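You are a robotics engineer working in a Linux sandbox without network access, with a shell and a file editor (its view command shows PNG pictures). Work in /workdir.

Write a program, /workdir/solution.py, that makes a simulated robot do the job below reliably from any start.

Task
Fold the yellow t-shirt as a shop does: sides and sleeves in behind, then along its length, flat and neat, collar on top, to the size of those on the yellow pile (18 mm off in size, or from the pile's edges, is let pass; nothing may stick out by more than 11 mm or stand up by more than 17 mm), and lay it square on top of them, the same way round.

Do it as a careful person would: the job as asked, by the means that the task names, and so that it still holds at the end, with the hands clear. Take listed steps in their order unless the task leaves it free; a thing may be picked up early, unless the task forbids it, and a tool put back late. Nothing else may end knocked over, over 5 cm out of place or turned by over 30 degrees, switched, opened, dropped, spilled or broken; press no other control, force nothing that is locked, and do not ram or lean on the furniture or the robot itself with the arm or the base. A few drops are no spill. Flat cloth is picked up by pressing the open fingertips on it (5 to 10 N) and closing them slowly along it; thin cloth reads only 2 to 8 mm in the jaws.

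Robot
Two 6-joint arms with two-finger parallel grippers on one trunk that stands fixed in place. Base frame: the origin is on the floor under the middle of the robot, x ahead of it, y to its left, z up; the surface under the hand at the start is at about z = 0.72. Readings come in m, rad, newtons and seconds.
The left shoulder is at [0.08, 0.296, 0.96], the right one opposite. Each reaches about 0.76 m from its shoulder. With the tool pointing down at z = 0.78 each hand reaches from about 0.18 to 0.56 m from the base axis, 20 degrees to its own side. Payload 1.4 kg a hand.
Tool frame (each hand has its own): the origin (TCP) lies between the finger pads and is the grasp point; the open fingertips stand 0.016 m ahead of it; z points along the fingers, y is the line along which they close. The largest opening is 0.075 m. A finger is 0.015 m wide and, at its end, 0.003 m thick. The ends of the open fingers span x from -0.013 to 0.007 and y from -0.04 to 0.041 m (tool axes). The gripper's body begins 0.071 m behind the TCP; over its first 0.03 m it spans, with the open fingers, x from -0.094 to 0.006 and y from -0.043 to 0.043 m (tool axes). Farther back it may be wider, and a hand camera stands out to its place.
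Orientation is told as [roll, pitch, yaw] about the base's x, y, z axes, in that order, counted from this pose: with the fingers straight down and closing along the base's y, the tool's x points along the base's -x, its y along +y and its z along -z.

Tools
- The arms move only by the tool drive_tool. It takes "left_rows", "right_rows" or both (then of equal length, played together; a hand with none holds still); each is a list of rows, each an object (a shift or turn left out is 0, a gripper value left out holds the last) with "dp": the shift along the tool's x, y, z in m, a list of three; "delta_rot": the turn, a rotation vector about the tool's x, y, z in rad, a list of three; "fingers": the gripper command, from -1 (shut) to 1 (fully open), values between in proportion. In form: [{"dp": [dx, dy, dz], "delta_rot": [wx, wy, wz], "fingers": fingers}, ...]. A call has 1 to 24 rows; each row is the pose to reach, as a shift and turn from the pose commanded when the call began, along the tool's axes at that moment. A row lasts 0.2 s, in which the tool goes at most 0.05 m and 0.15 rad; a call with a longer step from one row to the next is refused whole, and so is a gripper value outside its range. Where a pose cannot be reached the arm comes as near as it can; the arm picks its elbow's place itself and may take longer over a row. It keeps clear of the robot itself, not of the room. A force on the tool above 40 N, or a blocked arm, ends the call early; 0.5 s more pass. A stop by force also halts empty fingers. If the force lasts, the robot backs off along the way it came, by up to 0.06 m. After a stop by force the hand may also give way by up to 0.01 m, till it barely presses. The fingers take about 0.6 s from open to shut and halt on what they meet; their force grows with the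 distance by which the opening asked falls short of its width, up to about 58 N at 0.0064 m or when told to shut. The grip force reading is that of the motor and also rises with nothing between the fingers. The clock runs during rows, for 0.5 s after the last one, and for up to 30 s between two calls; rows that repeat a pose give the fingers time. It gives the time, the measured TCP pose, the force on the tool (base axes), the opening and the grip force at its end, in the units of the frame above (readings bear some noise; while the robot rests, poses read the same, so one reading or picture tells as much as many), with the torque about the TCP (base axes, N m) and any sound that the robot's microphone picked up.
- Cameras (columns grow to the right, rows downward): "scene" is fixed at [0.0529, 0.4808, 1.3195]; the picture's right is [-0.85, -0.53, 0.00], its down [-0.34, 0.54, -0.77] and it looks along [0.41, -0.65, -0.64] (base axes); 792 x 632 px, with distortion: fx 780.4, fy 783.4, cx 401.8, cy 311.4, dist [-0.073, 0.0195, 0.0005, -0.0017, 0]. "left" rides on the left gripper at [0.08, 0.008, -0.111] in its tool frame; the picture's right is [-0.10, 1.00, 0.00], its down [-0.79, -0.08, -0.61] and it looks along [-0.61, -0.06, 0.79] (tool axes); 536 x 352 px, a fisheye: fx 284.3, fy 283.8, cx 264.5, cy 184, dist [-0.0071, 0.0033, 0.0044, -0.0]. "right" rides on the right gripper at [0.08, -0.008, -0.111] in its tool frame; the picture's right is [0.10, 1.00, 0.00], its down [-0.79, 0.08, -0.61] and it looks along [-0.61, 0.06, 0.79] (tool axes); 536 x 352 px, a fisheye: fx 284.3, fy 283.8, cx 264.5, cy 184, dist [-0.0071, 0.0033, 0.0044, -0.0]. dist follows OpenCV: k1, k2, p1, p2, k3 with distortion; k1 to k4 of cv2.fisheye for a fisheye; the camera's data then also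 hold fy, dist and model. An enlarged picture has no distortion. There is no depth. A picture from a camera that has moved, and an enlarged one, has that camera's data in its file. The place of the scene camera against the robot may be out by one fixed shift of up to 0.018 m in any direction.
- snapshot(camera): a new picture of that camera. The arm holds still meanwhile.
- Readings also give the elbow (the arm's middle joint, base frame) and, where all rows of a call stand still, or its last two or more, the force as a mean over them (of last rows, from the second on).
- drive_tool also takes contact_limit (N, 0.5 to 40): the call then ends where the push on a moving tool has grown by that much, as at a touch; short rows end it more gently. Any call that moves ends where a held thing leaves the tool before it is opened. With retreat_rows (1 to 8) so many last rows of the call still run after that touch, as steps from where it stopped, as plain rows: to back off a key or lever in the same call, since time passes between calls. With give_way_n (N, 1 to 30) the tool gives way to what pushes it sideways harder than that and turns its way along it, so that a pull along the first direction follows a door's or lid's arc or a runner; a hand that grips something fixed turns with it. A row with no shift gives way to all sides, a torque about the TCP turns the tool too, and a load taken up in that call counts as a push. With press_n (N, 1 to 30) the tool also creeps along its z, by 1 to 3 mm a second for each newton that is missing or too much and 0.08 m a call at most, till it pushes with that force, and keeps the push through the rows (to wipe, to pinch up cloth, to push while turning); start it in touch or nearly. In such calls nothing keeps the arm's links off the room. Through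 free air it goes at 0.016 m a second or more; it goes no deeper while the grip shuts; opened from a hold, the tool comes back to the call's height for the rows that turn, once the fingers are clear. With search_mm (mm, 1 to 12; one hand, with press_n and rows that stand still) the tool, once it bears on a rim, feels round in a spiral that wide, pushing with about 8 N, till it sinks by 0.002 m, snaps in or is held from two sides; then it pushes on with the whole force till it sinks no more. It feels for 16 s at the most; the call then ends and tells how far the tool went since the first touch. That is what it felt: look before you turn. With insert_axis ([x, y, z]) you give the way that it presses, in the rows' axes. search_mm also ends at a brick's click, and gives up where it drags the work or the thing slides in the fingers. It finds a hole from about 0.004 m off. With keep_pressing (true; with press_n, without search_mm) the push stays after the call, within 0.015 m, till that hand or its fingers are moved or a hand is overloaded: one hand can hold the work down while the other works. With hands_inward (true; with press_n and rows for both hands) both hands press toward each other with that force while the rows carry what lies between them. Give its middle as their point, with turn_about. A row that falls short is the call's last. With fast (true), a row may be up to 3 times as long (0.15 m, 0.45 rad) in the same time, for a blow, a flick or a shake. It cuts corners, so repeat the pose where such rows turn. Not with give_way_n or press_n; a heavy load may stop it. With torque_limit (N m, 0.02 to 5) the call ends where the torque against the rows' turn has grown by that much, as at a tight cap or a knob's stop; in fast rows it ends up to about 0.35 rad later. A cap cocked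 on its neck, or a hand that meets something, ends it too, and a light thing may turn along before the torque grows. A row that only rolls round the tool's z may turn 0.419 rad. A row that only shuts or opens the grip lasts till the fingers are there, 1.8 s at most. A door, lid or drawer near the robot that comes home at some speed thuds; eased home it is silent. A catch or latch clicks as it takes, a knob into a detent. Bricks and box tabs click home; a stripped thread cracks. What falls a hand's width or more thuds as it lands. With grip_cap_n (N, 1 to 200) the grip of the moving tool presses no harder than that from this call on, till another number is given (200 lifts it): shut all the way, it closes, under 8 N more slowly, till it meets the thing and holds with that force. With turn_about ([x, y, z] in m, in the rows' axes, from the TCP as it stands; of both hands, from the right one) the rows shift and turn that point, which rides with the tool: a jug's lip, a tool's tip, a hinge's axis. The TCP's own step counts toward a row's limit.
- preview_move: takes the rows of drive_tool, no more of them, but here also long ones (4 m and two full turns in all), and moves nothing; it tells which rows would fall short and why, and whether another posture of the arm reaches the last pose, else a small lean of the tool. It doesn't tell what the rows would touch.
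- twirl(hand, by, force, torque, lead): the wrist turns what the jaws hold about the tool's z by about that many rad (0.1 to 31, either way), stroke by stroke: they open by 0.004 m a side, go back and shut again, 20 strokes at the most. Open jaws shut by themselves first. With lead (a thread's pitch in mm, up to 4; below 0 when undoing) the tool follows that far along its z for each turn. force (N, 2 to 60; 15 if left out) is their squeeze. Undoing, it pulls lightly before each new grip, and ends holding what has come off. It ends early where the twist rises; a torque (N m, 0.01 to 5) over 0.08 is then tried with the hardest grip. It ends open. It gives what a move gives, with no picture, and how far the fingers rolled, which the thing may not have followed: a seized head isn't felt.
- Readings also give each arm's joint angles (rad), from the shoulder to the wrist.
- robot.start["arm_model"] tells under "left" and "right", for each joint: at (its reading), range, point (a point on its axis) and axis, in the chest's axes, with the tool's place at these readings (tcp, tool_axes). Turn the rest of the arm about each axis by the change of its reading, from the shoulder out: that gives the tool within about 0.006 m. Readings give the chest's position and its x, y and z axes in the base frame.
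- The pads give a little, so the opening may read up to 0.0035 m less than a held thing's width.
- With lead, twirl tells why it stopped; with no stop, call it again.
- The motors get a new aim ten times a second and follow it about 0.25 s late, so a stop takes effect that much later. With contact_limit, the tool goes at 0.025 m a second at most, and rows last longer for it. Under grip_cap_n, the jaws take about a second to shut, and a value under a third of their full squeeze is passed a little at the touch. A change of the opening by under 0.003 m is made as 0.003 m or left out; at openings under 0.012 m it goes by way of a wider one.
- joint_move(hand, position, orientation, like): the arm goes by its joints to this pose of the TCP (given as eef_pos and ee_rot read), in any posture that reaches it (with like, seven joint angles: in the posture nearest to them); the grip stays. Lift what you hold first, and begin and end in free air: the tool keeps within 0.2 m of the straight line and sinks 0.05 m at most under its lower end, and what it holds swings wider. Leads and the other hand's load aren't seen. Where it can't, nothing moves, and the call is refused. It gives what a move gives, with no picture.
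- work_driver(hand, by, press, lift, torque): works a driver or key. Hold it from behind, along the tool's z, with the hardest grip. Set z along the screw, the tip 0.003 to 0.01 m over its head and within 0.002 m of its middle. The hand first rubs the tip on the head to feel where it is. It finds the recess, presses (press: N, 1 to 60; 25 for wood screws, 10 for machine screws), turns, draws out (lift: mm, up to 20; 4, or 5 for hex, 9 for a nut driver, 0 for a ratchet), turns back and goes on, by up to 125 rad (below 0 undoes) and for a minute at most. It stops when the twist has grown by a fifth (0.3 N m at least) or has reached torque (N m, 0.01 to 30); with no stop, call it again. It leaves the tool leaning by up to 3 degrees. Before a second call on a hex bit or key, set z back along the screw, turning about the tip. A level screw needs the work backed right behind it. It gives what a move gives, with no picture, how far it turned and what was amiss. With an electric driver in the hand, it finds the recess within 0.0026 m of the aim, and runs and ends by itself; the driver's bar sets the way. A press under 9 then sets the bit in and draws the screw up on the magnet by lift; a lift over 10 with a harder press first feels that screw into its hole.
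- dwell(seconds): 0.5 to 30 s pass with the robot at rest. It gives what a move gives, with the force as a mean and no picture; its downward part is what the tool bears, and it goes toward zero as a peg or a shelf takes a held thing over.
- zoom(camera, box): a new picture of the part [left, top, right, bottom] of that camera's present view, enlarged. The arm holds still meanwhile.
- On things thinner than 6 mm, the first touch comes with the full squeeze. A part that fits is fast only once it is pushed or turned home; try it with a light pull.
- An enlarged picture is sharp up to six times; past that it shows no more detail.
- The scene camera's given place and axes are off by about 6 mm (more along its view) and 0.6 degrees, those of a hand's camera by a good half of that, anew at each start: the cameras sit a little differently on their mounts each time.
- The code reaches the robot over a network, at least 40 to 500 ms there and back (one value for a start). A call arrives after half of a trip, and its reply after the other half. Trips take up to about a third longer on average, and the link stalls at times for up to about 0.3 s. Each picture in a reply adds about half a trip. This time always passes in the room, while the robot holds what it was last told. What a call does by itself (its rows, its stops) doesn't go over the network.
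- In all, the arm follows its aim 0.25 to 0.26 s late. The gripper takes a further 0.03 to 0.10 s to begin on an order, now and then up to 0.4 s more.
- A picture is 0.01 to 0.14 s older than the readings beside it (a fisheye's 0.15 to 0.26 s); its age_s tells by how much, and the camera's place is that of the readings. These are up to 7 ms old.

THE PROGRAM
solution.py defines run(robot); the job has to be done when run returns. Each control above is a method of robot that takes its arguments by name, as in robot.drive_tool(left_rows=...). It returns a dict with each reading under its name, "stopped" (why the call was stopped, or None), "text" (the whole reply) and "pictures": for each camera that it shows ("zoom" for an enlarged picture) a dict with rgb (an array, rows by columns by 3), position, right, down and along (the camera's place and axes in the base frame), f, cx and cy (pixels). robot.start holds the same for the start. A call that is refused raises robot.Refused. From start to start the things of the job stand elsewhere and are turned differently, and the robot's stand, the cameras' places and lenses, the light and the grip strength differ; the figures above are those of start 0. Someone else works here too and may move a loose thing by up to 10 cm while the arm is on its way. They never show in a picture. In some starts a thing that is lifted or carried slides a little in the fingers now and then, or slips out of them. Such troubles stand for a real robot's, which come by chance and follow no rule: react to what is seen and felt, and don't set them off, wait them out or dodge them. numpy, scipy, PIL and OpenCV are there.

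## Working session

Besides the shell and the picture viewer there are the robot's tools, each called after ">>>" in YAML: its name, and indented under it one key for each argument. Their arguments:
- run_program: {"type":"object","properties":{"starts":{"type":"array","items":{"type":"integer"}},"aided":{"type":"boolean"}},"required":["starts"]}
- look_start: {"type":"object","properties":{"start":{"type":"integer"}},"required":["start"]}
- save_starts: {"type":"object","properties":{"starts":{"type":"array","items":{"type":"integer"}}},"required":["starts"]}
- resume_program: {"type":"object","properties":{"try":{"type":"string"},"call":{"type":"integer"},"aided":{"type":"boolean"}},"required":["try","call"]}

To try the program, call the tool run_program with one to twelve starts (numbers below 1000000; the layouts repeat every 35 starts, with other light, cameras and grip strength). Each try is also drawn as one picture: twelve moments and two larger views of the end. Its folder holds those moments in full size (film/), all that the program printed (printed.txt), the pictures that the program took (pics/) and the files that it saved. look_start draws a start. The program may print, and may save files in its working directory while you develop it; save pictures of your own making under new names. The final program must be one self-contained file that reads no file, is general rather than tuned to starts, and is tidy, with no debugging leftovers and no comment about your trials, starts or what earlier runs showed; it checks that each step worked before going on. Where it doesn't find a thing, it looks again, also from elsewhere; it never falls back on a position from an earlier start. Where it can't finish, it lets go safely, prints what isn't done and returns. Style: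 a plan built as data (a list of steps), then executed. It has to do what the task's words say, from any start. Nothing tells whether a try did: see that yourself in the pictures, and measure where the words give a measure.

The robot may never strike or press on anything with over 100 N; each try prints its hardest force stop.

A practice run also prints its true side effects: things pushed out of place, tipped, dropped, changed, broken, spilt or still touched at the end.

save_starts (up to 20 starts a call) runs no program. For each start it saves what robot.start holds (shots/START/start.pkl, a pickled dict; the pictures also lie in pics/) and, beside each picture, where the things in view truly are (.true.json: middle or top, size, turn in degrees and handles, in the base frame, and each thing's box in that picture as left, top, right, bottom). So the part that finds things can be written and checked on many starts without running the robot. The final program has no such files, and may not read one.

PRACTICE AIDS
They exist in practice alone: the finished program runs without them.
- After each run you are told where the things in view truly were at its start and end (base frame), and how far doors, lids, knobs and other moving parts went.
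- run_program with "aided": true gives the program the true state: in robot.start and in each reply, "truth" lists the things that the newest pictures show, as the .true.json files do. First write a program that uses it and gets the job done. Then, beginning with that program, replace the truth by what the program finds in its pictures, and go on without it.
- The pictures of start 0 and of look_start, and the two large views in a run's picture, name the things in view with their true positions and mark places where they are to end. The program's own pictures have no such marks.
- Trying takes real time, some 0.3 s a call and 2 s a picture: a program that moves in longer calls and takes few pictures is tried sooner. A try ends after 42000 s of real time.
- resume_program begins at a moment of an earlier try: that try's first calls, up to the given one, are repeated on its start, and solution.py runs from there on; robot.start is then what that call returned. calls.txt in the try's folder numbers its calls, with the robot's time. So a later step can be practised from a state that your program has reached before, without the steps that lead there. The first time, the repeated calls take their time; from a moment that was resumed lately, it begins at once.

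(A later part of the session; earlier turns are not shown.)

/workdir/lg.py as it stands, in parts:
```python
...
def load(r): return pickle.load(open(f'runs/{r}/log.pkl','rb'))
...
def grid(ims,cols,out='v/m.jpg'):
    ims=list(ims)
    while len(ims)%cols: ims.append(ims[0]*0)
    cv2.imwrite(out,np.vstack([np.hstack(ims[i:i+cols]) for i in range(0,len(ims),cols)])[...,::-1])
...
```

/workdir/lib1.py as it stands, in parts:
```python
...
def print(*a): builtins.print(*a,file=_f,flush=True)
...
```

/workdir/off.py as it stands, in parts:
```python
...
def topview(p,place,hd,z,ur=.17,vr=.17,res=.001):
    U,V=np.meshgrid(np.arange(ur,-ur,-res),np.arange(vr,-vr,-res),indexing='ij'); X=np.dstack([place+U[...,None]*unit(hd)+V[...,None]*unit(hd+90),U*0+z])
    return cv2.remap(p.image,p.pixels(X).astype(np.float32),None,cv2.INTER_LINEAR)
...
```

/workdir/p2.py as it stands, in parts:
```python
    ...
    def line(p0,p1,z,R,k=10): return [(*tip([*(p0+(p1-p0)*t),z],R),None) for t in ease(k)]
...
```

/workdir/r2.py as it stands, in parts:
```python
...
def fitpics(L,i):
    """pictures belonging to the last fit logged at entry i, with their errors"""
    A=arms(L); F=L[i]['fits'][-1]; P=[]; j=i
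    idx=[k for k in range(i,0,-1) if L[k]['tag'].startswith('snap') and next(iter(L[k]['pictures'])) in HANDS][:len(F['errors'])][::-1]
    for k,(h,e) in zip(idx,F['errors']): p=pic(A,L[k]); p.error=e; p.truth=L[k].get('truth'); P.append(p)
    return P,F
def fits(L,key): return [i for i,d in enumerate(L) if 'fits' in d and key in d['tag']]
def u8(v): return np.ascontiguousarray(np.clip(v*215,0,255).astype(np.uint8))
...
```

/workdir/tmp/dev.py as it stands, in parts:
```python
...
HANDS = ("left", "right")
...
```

View /workdir/runs/014_start38/film.png

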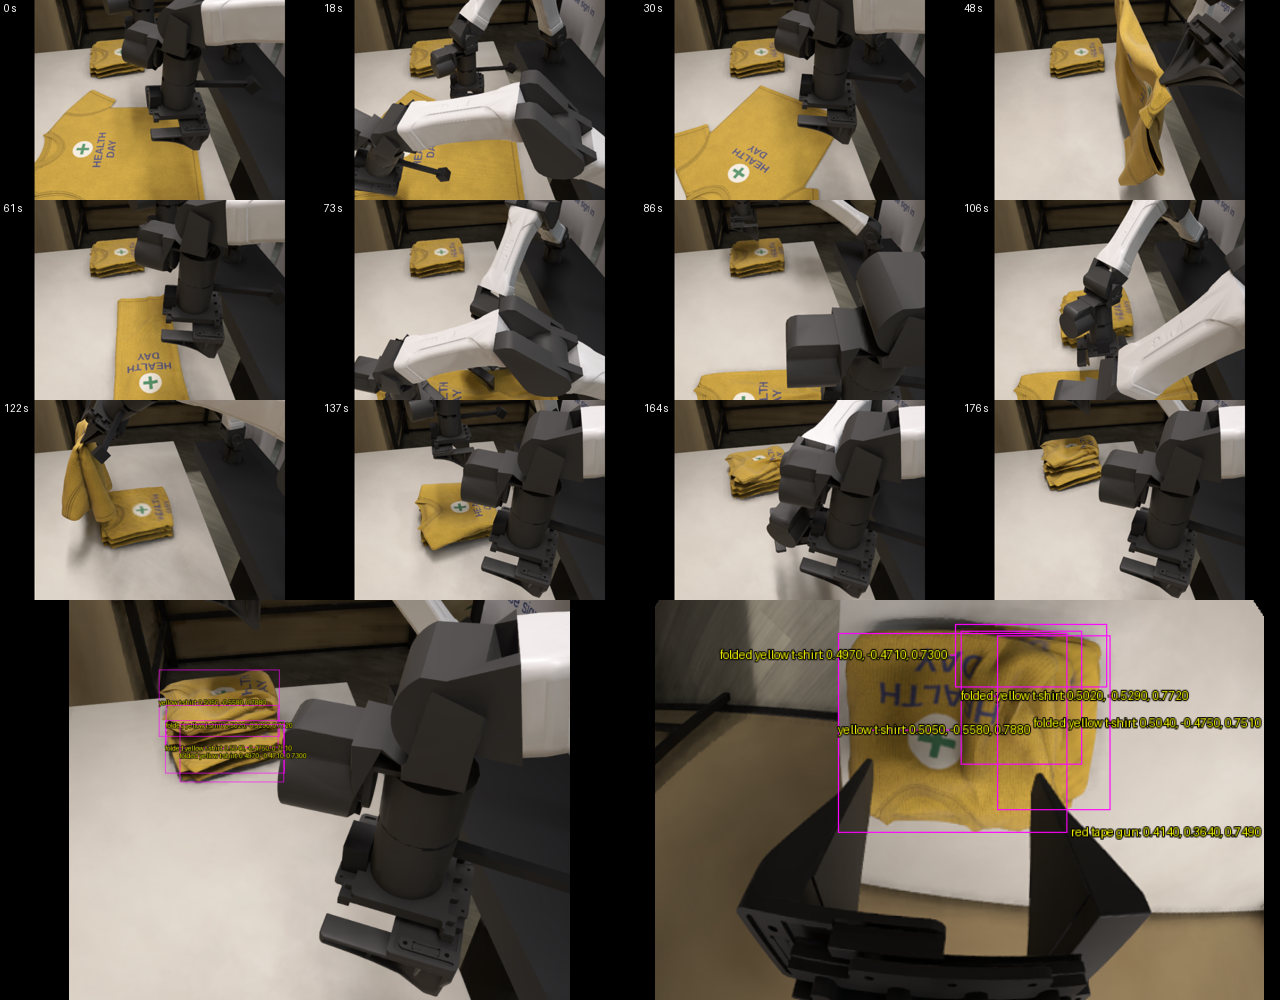

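```bash
cd /workdir && python - <<'EOF'
import pickle,numpy as np
L=pickle.load(open('/workdir/runs/014_start35/log.pkl','rb'))
for h in ('left','right'): print(L[0]['arm_model'][h])
from r2 import *
# table edge from the survey pictures
ims=[]
for r in ['014_start35','014_start215','014_start43','014_start64']:
    L=load(r); I=fits(L,'survey'); P,F=fitpics(L,I[0]); d=next(d for d in L if d.get('mark')=='survey'); sc=d['pictures']['scene']
    X,Y=np.meshgrid(np.arange(-.1,1.1,.003),np.arange(.7,-.8,-.003)); W=np.dstack([X,Y,X*0+.72]); c=(W-sc['position'])@np.array([sc['right'],sc['down'],sc['along']]).T
    uv,_=cv2.projectPoints(c.reshape(-1,3),np.zeros(3),np.zeros(3),np.array([[sc['f'],0,sc['cx']],[0,sc['fy'],sc['cy']],[0,0,1.]]),np.array(sc['dist'],float)); uv=uv.reshape(*X.shape,2).astype(np.float32); uv[c[...,2]<.2]=-1
    im=cv2.remap(sc['rgb'],uv,None,cv2.INTER_LINEAR)
    for x in (0,.1,.2,.3): cv2.line(im,(int((x+.1)/.003),0),(int((x+.1)/.003),500),(255,0,0),1)
    ims.append(im)
grid(ims,4)
EOF
cat p2.py p3.py | head -60; cat runs/014_start215/log.txt | grep -E 'FIT|TROUB' | cut -c1-120;  cat runs/014_start61/log.txt | grep -E 'FIT|TROUB' | cut -c1-120 | head
```

```text
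{'at': [0.29653, 0.2536, 0.0, 1.52577, 1.35996, 1.56591, 0.29339], 'range': [[-2.58309, 3.01942], [-1.53589, 2.05949], [0.0, 0.0], [0.03491, 3.05433], [-1.53589, 1.53589], [0.03491, 3.10669], [-2.05949, 2.05949]], 'point': [[0.06, 0.3, -0.0409], [0.0791, 0.2941, 0.0], [0.0791, 0.2941, 0.0], [0.1425, 0.2748, 0.2556], [0.3836, 0.2011, 0.2635], [0.4215, 0.1895, 0.1896], [0.3838, 0.2009, 0.1542]], 'axis': [[0.0, 0.0, -1.0], [0.2922, 0.9564, 0.0], [0.0, 0.0, 0.0], [0.2922, 0.9564, 0.0], [0.2922, 0.9564, 0.0], [0.9564, -0.2922, 0.0024], [-0.0009, 0.0054, 1.0]], 'slides': [False, False, False, False, False, False, False], 'tcp': [0.3399, 0.2003, 0.0232], 'tool_axes': [[-1.0, 0.0032, -0.0009], [0.0032, 1.0, -0.0054], [0.0009, -0.0054, -1.0]]}
{'at': [0.59341, 0.37542, 0.0, 1.56556, 1.1966, 1.56591, 0.59219], 'range': [[-2.58309, 3.01942], [-1.53589, 2.05949], [0.0, 0.0], [0.03491, 3.05433], [-1.53589, 1.53589], [0.03491, 3.10669], [-2.05949, 2.05949]], 'point': [[0.06, -0.3, -0.0409], [0.0766, -0.2888, 0.0], [0.0766, -0.2888, 0.0], [0.1568, -0.2347, 0.2456], [0.3642, -0.0948, 0.2129], [0.3972, -0.0726, 0.139], [0.3644, -0.0945, 0.1036]], 'axis': [[0.0, 0.0, 1.0], [-0.5592, 0.8291, 0.0], [0.0, 0.0, 0.0], [-0.5592, 0.8291, 0.0], [-0.5592, 0.8291, 0.0], [-0.8291, -0.5592, -0.0039], [0.0005, 0.0063, -1.0]], 'slides': [False, False, False, False, False, False, False], 'tcp': [0.3205, -0.0937, -0.0274], 'tool_axes': [[-1.0, -0.0011, -0.0005], [-0.0011, 1.0, 0.0063], [0.0005, 0.0063, -1.0]]}
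def stack(b,tag):
    b.snap('right'); P=sorted((x for x in b.log[-1]['truth'] if x['name'].startswith('folded')),key=lambda x:x['centre'][2])
    say(tag,[(x['centre'],x['yaw']+90) for x in P],b.last['right_force'])
def main(b):
    robot=b.r; key=[x for x in robot.start['truth'] if 'neck' in x][0]['centre']; V=VAR[round(key[0],3),round(key[1],3)]; say(V)
    ch={h:Chain(robot.start['arm_model'][h]) for h in H}
    b.go('look',right=([.28,-.3,.99],ori(-10))); stack(b,'start')
    pl=pile(b); pp=pl['yaw']+90; c=np.array(pl['centre'][:2]); d=unit(pp); n=unit(pp+90)
    def line(p0,p1,z,R,k=10): return [(*tip([*(p0+(p1-p0)*t),z],R),None) for t in ease(k)]
    if V['kind']=='top':
        R=ori(V['yaw']); b.go('a',right=tip([*c,.84],R)); b.go('a',right=tip([*c,.79],R),n=3); b.still(['right'],[None]*6,'press',press_n=V['F'])
        for mv in (np.array([.1,0]),np.array([-.1,0])):
            p,R=b.pose('right'); b.rows({'right':[(p+np.r_[mv*t,0],R,None) for t in ease(10)]},'drag',press_n=V['F']); stack(b,'drag')
        b.go('up',right=(b.pose('right')[0]+[0,0,.1],R)); stack(b,'end')
    else:
        for sg in (1,-1):
            R=ori(pp-90*sg,V['tilt']); p0=c-n*sg*.15; p1=c+n*sg*(-.1075-.007+.07)
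            b.go('a',right=tip([*p0,.86],R)); b.go('a',right=tip([*p0,V['z']],R),n=4); b.play({'right':line(p0,p1,V['z'],R)},'push'); stack(b,'push')
            b.go('up',right=tip([*(p1-n*sg*.02),.86],R)); c=c+n*.07
def run(robot):
    b=Bot(robot)
    try: main(b)
    finally: b.save()
def prev(b,P):
    a={}
    for h,path in P.items():
        p0,Rc=b.pose(h); a[h+'_rows']=[{'dp':list(map(float,Rc.T@(p-p0))),'delta_rot':list(map(float,lg(Rc.T@R)))} for p,R,f in path]
    try: return b.r.preview_move(**a)['text'].replace('\n',' ')
    except b.r.Refused as e: return 'REF '+str(e)
def run(robot):
    b=Bot(robot); ch={h:Chain(robot.start['arm_model'][h]) for h in H}
    b.play(bar3(ch,[[.38,.1,.87,0,5,.3,25,25]]))
    for tl,tr in ((10,10),(15,15),(20,20),(25,25),(30,10),(35,5),(30,20)):
        print('P span',tl,tr,prev(b,bar3(ch,[[.43,.115,.735,0,0,sp,tl,tr] for sp in np.arange(.24,.115,-.01)])))
    for yp in (-.14,-.19,-.24):
        for pp in (-12,0,12):
            for tl,tr in ((25,20),(35,10)):
                c=np.array([.385,yp]); d=unit(pp); W=lambda s,h,l,t=0:[*(c+d*s),.782+h,pp,l,.165,tl+t,tr]
                print('P lay',yp,pp,tl,tr,prev(b,bar3(ch,spline([[.43,.115,.735,0,0,.165,tl,tr],[.43,.1,.9,0,12,.165,tl,tr],[.45,.03,1.06,0,35,.165,tl,tr],W(.135,.29,45,5),W(.128,.245,42,5),W(0,.125,28),W(-.09,.045,20),W(-.118,.022,20)],24))))
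  FIT 6 SHIRT [0.3918 0.0022] -0.3 [] 314 1.0 cpu 0.08
  FIT 8 PILE [ 0.3201 -0.3938] 14.4 [] 63 1.0 cpu 0.01
  FIT 12 SHIRT [0.3913 0.0038] -0.2 [] 167 1.0 cpu 0.03
  FIT 20 SHIRT [0.4178 0.0434] 26.2 [] 175 0.99 cpu 0.03
TROUBLE the shirt's left side is out of reach
  FIT 25 SHIRT [0.417  0.0457] 26.1 [] 172 0.99 cpu 0.03
  FIT 33 SHIRT [0.5145 0.0191] 49.2 [] 133 0.62 cpu 0.03
  FIT 36 SHIRT [0.5189 0.0218] 49.3 [] 137 0.67 cpu 0.02
  FIT 39 SHIRT [0.5225 0.0152] 49.0 [] 135 0.58 cpu 0.03
TROUBLE the shirt is not to be seen as it should lie
  FIT 44 SHIRT [0.5167 0.0203] 49.3 [] 135 0.61 cpu 0.03
  FIT 47 SHIRT [0.5196 0.0216] 49.3 [] 136 0.66 cpu 0.02
  FIT 50 SHIRT [0.5239 0.0142] 49.0 [] 139 0.58 cpu 0.02
TROUBLE the shirt is not to be seen as it should lie
  FIT 6 SHIRT [0.4523 0.1508] 1.3 [] 309 0.98 cpu 0.07
  FIT 8 PILE [ 0.4612 -0.3475] 4.4 [] 61 1.0 cpu 0.02
  FIT 12 SHIRT [0.4559 0.1519] 1.4 [] 144 0.99 cpu 0.04
  FIT 20 SHIRT [0.5174 0.1349] 42.7 [] 146 0.75 cpu 0.03
TROUBLE the shirt's left side is out of reach
  FIT 25 SHIRT [0.5197 0.1336] 42.6 [] 147 0.75 cpu 0.03
  FIT 33 SHIRT [0.4945 0.1458] 48.4 [] 147 0.74 cpu 0.03
  FIT 37 SHIRT [0.4878 0.1431] 47.2 [] 99 0.81 cpu 0.02
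  FIT 40 SHIRT [0.4793 0.132 ] 46.9 [] 76 0.84 cpu 0.03
  FIT 55 STRIP [0.4281 0.0526] 89.1 [  8. -11.   7. -12. -17. -34.  -4.   1.] 136 0.81 cpu 0.03
```

View /workdir/v/m.jpg

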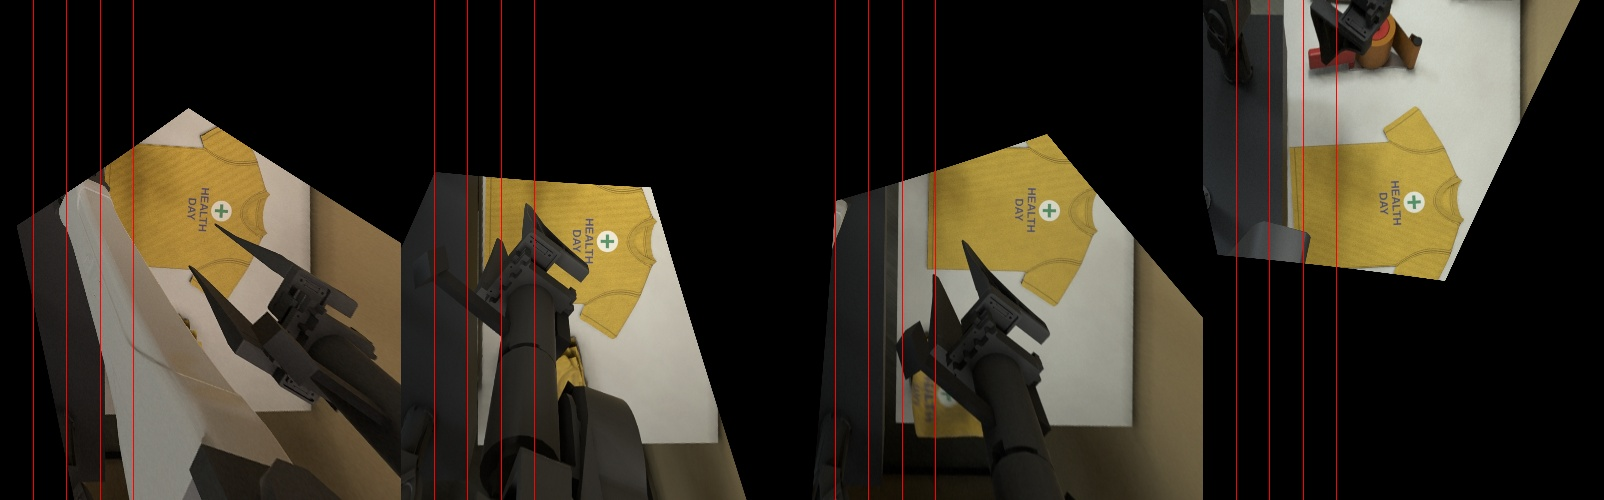

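```bash
cd /workdir && for r in runs/014_*; do grep -B3 '>>' $r/log.txt | grep -E '^[0-9]+ |>>' | grep -B1 '>>' | grep -v '^--' | paste - - | grep -v return_pile | sed "s/^/${r:14} /; s/out of reach, approached as far as the arm can://; s/  */ /g" | cut -c1-230; done; grep -A2 -E '^1[3-7] ' runs/014_start215/log.txt | cut -c1-130;  grep -A2 -E '^1[5-6] ' runs/014_start61/log.txt | cut -c1-130
cat > r4.py <<'EOF'
from r2 import *
ims=[]
for r in sorted(glob.glob(f'runs/{sys.argv[1]}_*')):
    r=r[5:]; L=load(r); I=fits(L,sys.argv[2])
    if not I: continue
    P,F=fitpics(L,I[int(sys.argv[3])] if len(I)>int(sys.argv[3]) else I[-1]); V=[topview(p,F['place'],F['heading'],.725,.3,.33,.002) for p in P]
    M=[(v.min(2)>.12)*1. +1e-3 for v in V]; im=u8(sum(v*m[...,None] for v,m in zip(V,M))/sum(M)[...,None]); ims.append(lab(im,f"{r[9:]} {F['agree']:.2f}"))
grid(ims,4)
EOF
python r4.py 014 side_is_in_reach 0
```

```text
215 14 turn_shirt/turn/slide/press/move/follow 5 t=21.3 real=81 	 >> right hand row 4 (row 4: the arm would meet the robot's body; short by 0.008 m and 0.0 rad)
48 82 fold_onto_pile/carry/follow 10 t=149.0 real=4435 	 >> left hand row 10 (row 10: the arm would meet the robot's body; short by 0.006 m and 0.0 rad)
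48 >> right hand row 12 (row 12: the arm would meet the other arm; short by 0.016 m and 0.0 rad)	 >> the right forearm leant on something, up to 4 N
51 97 fold_onto_pile/carry/follow 10 t=140.0 real=4135 	 >> left hand row 8 (row 8: the arm would meet the robot's body; short by 0.008 m and 0.0 rad)
64 >> right hand row 10 (row 10: the arm would meet the other arm; short by 0.009 m and 0.0 rad)	 >> the right forearm leant on something, up to 4 N
13 turn_shirt/turn/slide/move/follow 12 t=19.6 real=74 
      l [0.4991 0.1698 0.796 ] off [ 2.2 -3.7  0. ] F [-5.8, -0.1, -0.5] 0.0499
      r [ 0.2503 -0.1162  0.795 ] off [-0.6 -0.5 -1. ] F [-0.9, -1.1, 0.7] 0.0499
14 turn_shirt/turn/slide/press/move/follow 5 t=21.3 real=81 
      l [0.4958 0.1732 0.7315] off [-1.1 -0.3  5.5] F [-2.2, -0.6, 1.9] 0.0499
      r [ 0.2513 -0.115   0.741 ] off [ 0.3  0.7 15. ] F [0.0, 0.2, 1.7] 0.0499
--
15 turn_shirt/turn/slide/press 4 t=22.9 real=130 
      l [0.4955 0.1727 0.7231] off [-1.4 -0.8 -2.9] F [-2.1, 0.6, 2.0] 0.0499
      r [ 0.2517 -0.1148  0.7348] off [0.7 0.9 8.8] F [0.5, -0.5, 0.8] 0.0499
16 turn_shirt/turn/slide/follow 11 t=26.1 real=346 
      l [0.4393 0.2197 0.7247] off [ 9.  -5.   1.6] F [3.0, -1.2, 9.1] 0.0499
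      r [ 0.4892 -0.1521  0.7225] off [ -8.5  -0.6 -12.3] F [3.7, 3.6, 5.9] 0.0501
17 turn_shirt/turn/slide/move/follow 5 t=28.0 real=407 
      l [0.4309 0.2235 0.7882] off [-8.4  3.8 -6.5] F [0.4, 0.5, -0.8] 0.0499
      r [ 0.4952 -0.152   0.7862] off [ 6.1  0.  -6.3] F [-0.8, 0.2, -1.7] 0.0499
15 turn_shirt/turn/slide/press 4 t=21.7 real=155 
      l [0.5565 0.3257 0.7228] off [-0.1  1.2 -3.2] F [-5.1, -0.3, 5.6] 0.0499
      r [0.321  0.0293 0.7223] off [ 2.   0.9 -3.7] F [-0.8, -1.4, 5.8] 0.0499
16 turn_shirt/turn/slide/follow 11 t=24.8 real=376 
      l [0.45  0.347 0.719] off [18.6  2.3 -3.7] F [5.3, 2.0, 21.4] 0.0497
      r [ 0.4943 -0.0347  0.7247] off [-4.6 -1.2  2.4] F [-6.9, -5.0, 3.5] 0.0499
```

View /workdir/v/m.jpg

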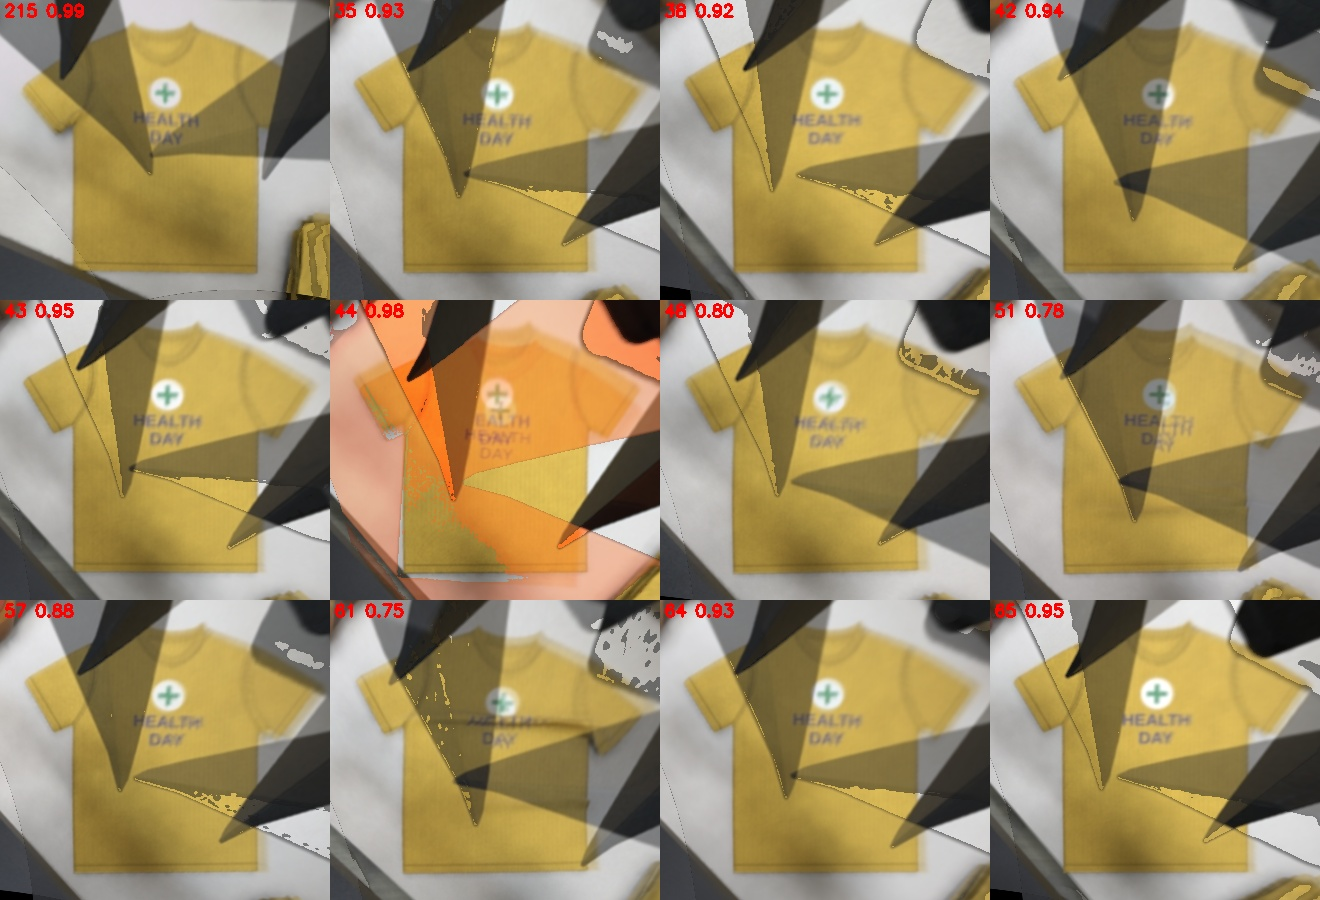

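```bash
cd /workdir && python - <<'EOF'
from r2 import *
bad=[];ims=[]
for r in sorted(glob.glob('runs/014_*')):
    L=load(r[5:]); W={h:[] for h in HANDS}
    for i,d in enumerate(L):
        for h in HANDS:
            if d['tag'].startswith('snap') and h in d['pictures']:
                image=cv2.GaussianBlur(d['pictures'][h]["rgb"].astype(np.float32),(0,0),.8)+3; few=image[::4,::4].reshape(-1,3); palest=few.min(1)
                pale=few[(palest>=np.percentile(palest,88))&(palest>.62*few.max(1))]; w=np.median(pale,0) if len(pale)>30 else np.zeros(3)+220; W[h].append((i,*w,len(pale)))
    for h in HANDS:
        w=np.array(W[h]); q=w[:,3]/w[:,1]; print(r[14:],h[0],'b/r',np.round(np.percentile(q,[0,50,100]),2).tolist(),'green',np.percentile(w[:,2],[0,50,100]))
        for k in np.where(np.abs(q-np.median(q))>.12)[0][:1]: ims.append(lab(L[int(w[k,0])]['pictures'][h]['rgb'].copy(),f'{r[14:]} {h} {w[k].round()}'))
grid(ims[:6],3)
EOF
```

```text
215 l b/r [0.9, 0.9, 0.91] green [198.  205.6 241.4]
215 r b/r [0.98, 0.99, 1.0] green [234.5 253.6 257. ]
35 l b/r [0.86, 0.89, 0.9] green [130.3 201.4 216.5]
35 r b/r [0.81, 0.83, 0.84] green [174.8 193.2 214.5]
38 l b/r [0.91, 0.94, 0.95] green [152.9 208.5 217.7]
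38 r b/r [0.91, 0.92, 0.92] green [199.  226.4 250.1]
42 l b/r [0.94, 1.01, 1.02] green [122.5 199.7 211.4]
42 r b/r [0.97, 0.99, 0.99] green [183.5 212.7 237.3]
43 l b/r [0.93, 0.96, 0.97] green [114.1 186.3 222.6]
43 r b/r [0.91, 0.92, 0.93] green [179.3 211.5 232.6]
44 l b/r [1.0, 1.0, 1.0] green [220. 220. 220.]
44 r b/r [0.84, 0.85, 0.86] green [173.5 193.5 212. ]
48 l b/r [0.85, 0.88, 0.9] green [169.6 200.8 215.2]
48 r b/r [0.93, 0.95, 0.96] green [203.3 228.9 246.6]
51 l b/r [0.83, 0.86, 0.88] green [148.2 220.  246.1]
51 r b/r [0.88, 0.89, 0.96] green [202.  233.3 257.7]
57 l b/r [0.94, 0.96, 0.99] green [143.5 226.2 256.8]
57 r b/r [0.98, 0.99, 1.01] green [184.5 212.7 239.2]
61 l b/r [0.85, 0.87, 0.88] green [136.2 193.9 218. ]
61 r b/r [0.89, 0.91, 0.92] green [204.3 221.3 247.1]
64 l b/r [0.86, 0.88, 0.89] green [156.6 209.5 232.5]
64 r b/r [0.87, 0.89, 0.91] green [201.6 228.7 256.1]
65 l b/r [0.96, 0.98, 0.98] green [146.6 197.1 216.6]
65 r b/r [0.9, 0.91, 0.92] green [181.3 211.9 235.1]Traceback (most recent call last):
  File "<stdin>", line 13, in <module>
  File "/workdir/lg.py", line 12, in grid
    cv2.imwrite(out,np.vstack([np.hstack(ims[i:i+cols]) for i in range(0,len(ims),cols)])[...,::-1])
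                    ~~~~~~~~~^^^^^^^^^^^^^^^^^^^^^^^^^^^^^^^^^^^^^^^^^^^^^^^^^^^^^^^^^^^^
    return _nx.concatenate(arrs, 0, dtype=dtype, casting=casting)
           ~~~~~~~~~~~~~~~^^^^^^^^^^^^^^^^^^^^^^^^^^^^^^^^^^^^^^^
ValueError: need at least one array to concatenate
```

View /workdir/v/m.jpg

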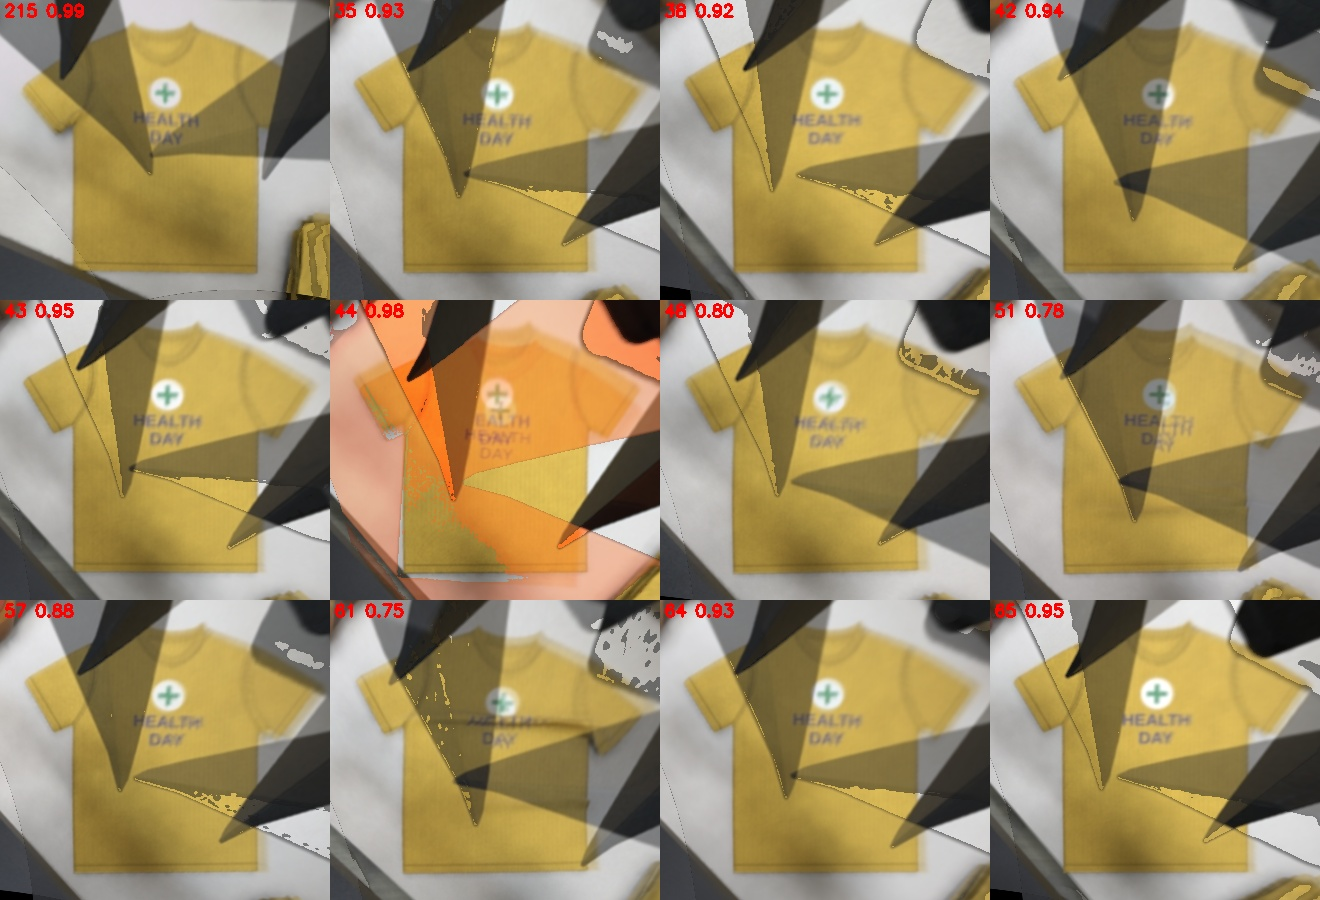

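```bash
cd /workdir && ls && wc -l src/* && cat src/a_geom.py
```

```text
build.py
cal1.py
cal2.py
cal3.py
cal4.py
cal5.py
cam.py
dry.py
e1.py
e2.py
e3.py
e4.py
e5.py
e6.py
fake.py
kin.py
lg.py
lib0.py
lib1.py
lib2.py
mk5.py
mk6.py
mk7.py
mkvar.py
mont.py
off.py
p1.py
p2.py
p3.py
pics
pl1.py
r1.py
r2.py
r3.py
r4.py
rep.py
runs
seg.py
shots
solution.py
src
start0
t1.py
t10.py
t11.py
t12.py
t13.py
t2.py
t3.py
t4.py
t5.py
t6.py
t7.py
t8.py
t9.py
tfake.py
tmp
truths.py
v
vis0.py
  166 src/a_geom.py
  191 src/b_vision.py
   40 src/c_shapes.py
  104 src/d_move.py
  302 src/e_job.py
   14 src/x_extra.py
   60 src/z_dev.py
  877 total
"""Fold the yellow t-shirt as a shop does and lay it on the yellow pile.

The shirt is turned on the table till both hands reach its left side, pinched there, lifted and laid
down in a zigzag, which folds both sides in behind. The strip is turned back, pinched across its
middle and laid on the pile, which is drawn within reach for that and pushed back afterwards.
"""
from collections import namedtuple

import cv2
import numpy as np
from scipy.interpolate import PchipInterpolator
from scipy.spatial.transform import Rotation

HANDS = ("left", "right")
TABLE = 0.72                          # height of the table top
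TOOL_DOWN = np.diag([-1.0, 1.0, -1.0])
FINGERTIP = 0.016                     # how far the fingertips stand ahead of the TCP
WIDE = 0.075                          # the largest opening


class Trouble(Exception):
    """A step did not work."""


# ---------------------------------------------------------------- geometry
# A pose is (x, y, z, yaw, tilt, lean) of the fingertips, in m and degrees. The fingers close across
# the yaw; tilt swings them forward along it, lean to its right. The camera rides behind them.

def unit(degrees):
    return np.array([np.cos(np.radians(degrees)), np.sin(np.radians(degrees))])


def bearing(vector):
    return np.degrees(np.arctan2(vector[1], vector[0]))


def skew(v):
    return np.array([[0, -v[2], v[1]], [v[2], 0, -v[0]], [-v[1], v[0], 0]])


def turned(rotvec):
    return cv2.Rodrigues(np.asarray(rotvec, float))[0]


def rotvec(matrix):
    return cv2.Rodrigues(matrix)[0].ravel()


def squared_up(axes):
    u, _, vt = np.linalg.svd(np.array(axes, float).T)
    return u @ vt


def tool_axes(yaw, tilt, lean):
    yaw, tilt, lean = np.radians([yaw, tilt, lean])
    return turned([0, 0, yaw]) @ turned([-lean, 0, 0]) @ turned([0, -tilt, 0]) @ TOOL_DOWN


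def eased(count):
    """Fractions of a way, one for each row, slow at both ends."""
    t = np.arange(1, count + 1) / count
    return t - 0.8 * np.sin(2 * np.pi * t) / (2 * np.pi)


def curve(waypoints, count):
    """Rows along a smooth curve through waypoints that begin with x, y, z."""
    waypoints = np.array(waypoints, float)
    way = np.r_[0, np.cumsum(np.linalg.norm(np.diff(waypoints[:, :3], axis=0), axis=1) + 1e-4)]
    return PchipInterpolator(way / way[-1], waypoints)(eased(count))


# ---------------------------------------------------------------- arms
# An arm's error is what its readings leave out: six joint offsets (rad) and a shift (m).

ERROR_SPREAD = np.r_[np.radians([0.8, 0.5, 0.6, 2.0, 1.8, 2.2]), 0.003, 0.003, 0.005]
PLAY = np.r_[np.radians([0.1, 0.1, 0.15, 0.7, 0.5, 0.4]), 0.0015, 0.0015, 0.002]
JOINTS = [0, 1, 3, 4, 5, 6]           # the seventh listed joint is fixed


class Arm:
    """One arm's kinematics, its latest readings and its estimated error."""

    def __init__(self, hand, start):
        model, chest = start["arm_model"][hand], np.array(start["chest position"])
        axes = np.array(model["axis"])[JOINTS]
        self.hand = hand
        self.zero = np.array(model["at"])[JOINTS]
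        self.points = np.array(model["point"])[JOINTS] + chest
        self.axes = axes / np.linalg.norm(axes, axis=1, keepdims=True)
        self.zero_axes = squared_up(model["tool_axes"])
        self.zero_tip = np.array(model["tcp"]) + chest + self.zero_axes[:, 2] * FINGERTIP
        self.limits = np.array(model["range"])[JOINTS] + [0.07, -0.07]
        self.limits[2, 0] = 0.72      # a nearly straight elbow misreads forces
        self.usual_error = np.zeros(9)
        self.error = np.zeros(9)
        self.read(start)
        self.pose = np.r_[self.tip(), np.degrees(start[hand + "_ee_rot"][2]), 0, 0]

    def read(self, reply):
        self.tcp = np.array(reply[self.hand + "_eef_pos"])
        self.rotation = Rotation.from_euler("xyz", reply[self.hand + "_ee_rot"]).as_matrix() @ TOOL_DOWN
        self.joints = np.array(reply[self.hand + "_joint angles"])[JOINTS]
        self.opening = reply[self.hand + "_opening"]

    def forward(self, joints):
        """Fingertip, tool axes, and how a turn of each joint shifts and turns the fingertip."""
        rotation, shift, points, axes = np.eye(3), np.zeros(3), np.zeros((6, 3)), np.zeros((6, 3))
        for i in range(6):
            points[i], axes[i] = rotation @ self.points[i] + shift, rotation @ self.axes[i]
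            rotation = rotation @ turned(self.axes[i] * (joints[i] - self.zero[i]))
            shift = points[i] - rotation @ self.points[i]
        tip = rotation @ self.zero_tip + shift
        return tip, rotation @ self.zero_axes, np.vstack([np.cross(axes, tip - points).T, axes.T])

    def error_effect(self, joints, point=None):
        """The matrix that takes an error to the shift and turn of the fingertip, or of a point on the hand."""
        tip, _, effect = self.forward(joints)
        if point is not None:
            effect[:3] -= skew(point - tip) @ effect[3:]
        return np.hstack([effect, np.eye(6, 3)])

    def slip(self, joints):
        """The shift and turn from the fingertips as read to the true ones. Heights are taken as read."""
        return self.error_effect(joints) @ self.error * [1, 1, 0, 1, 1, 1]

    def tip(self):
        return self.tcp + self.rotation[:, 2] * FINGERTIP + self.slip(self.joints)[:3]

    def inverse(self, tip, rotation, joints):
        """Joints that put the fingertips there, with the nearest orientation that the arm can take."""
        weight = np.r_[1, 1, 1, 0.02, 0.02, 0.02]
        for _ in range(30):
            now, axes, effect = self.forward(joints)
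            miss, effect, free = weight * np.r_[tip - now, rotvec(rotation @ axes.T)], weight[:, None] * effect, np.ones(6, bool)
            for _ in range(3):
                step = np.linalg.solve((effect * free).T @ (effect * free) + 2e-5 * np.eye(6), (effect * free).T @ miss)
                stuck = free & np.where(step < 0, joints <= self.limits[:, 0], joints >= self.limits[:, 1])
                if not stuck.any():
                    break
                free &= ~stuck
            size = np.abs(step).max()
            joints = np.clip(joints + step * min(1, 0.3 / max(size, 1e-9)), *self.limits.T)
            if size < 2e-3:
                break
        return joints

    def tilt_needed(self, place, yaw):
        """The least tilt with which the fingertips reach a place on the table, both at one height."""
        for tilt in range(0, 42, 3):
            axes = tool_axes(yaw, tilt, 0)
            reached = self.forward(self.inverse(np.r_[place, TABLE + 0.04], axes, self.zero))[1]
            if np.linalg.norm(rotvec(axes @ reached.T)) < 0.015:
                break
        return tilt

    def aims(self, poses):
        """The TCP places and tool axes to command so that the fingertips truly take these poses."""
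        aims, joints = [], self.joints
        for pose in poses:
            slip = self.slip(joints)
            tip = pose[:3] - slip[:3]
            joints = self.inverse(tip, turned(-slip[3:]) @ tool_axes(*pose[3:]), joints)
            axes = self.forward(joints)[1]
            aims.append((tip - axes[:, 2] * FINGERTIP, axes))
        return aims
```

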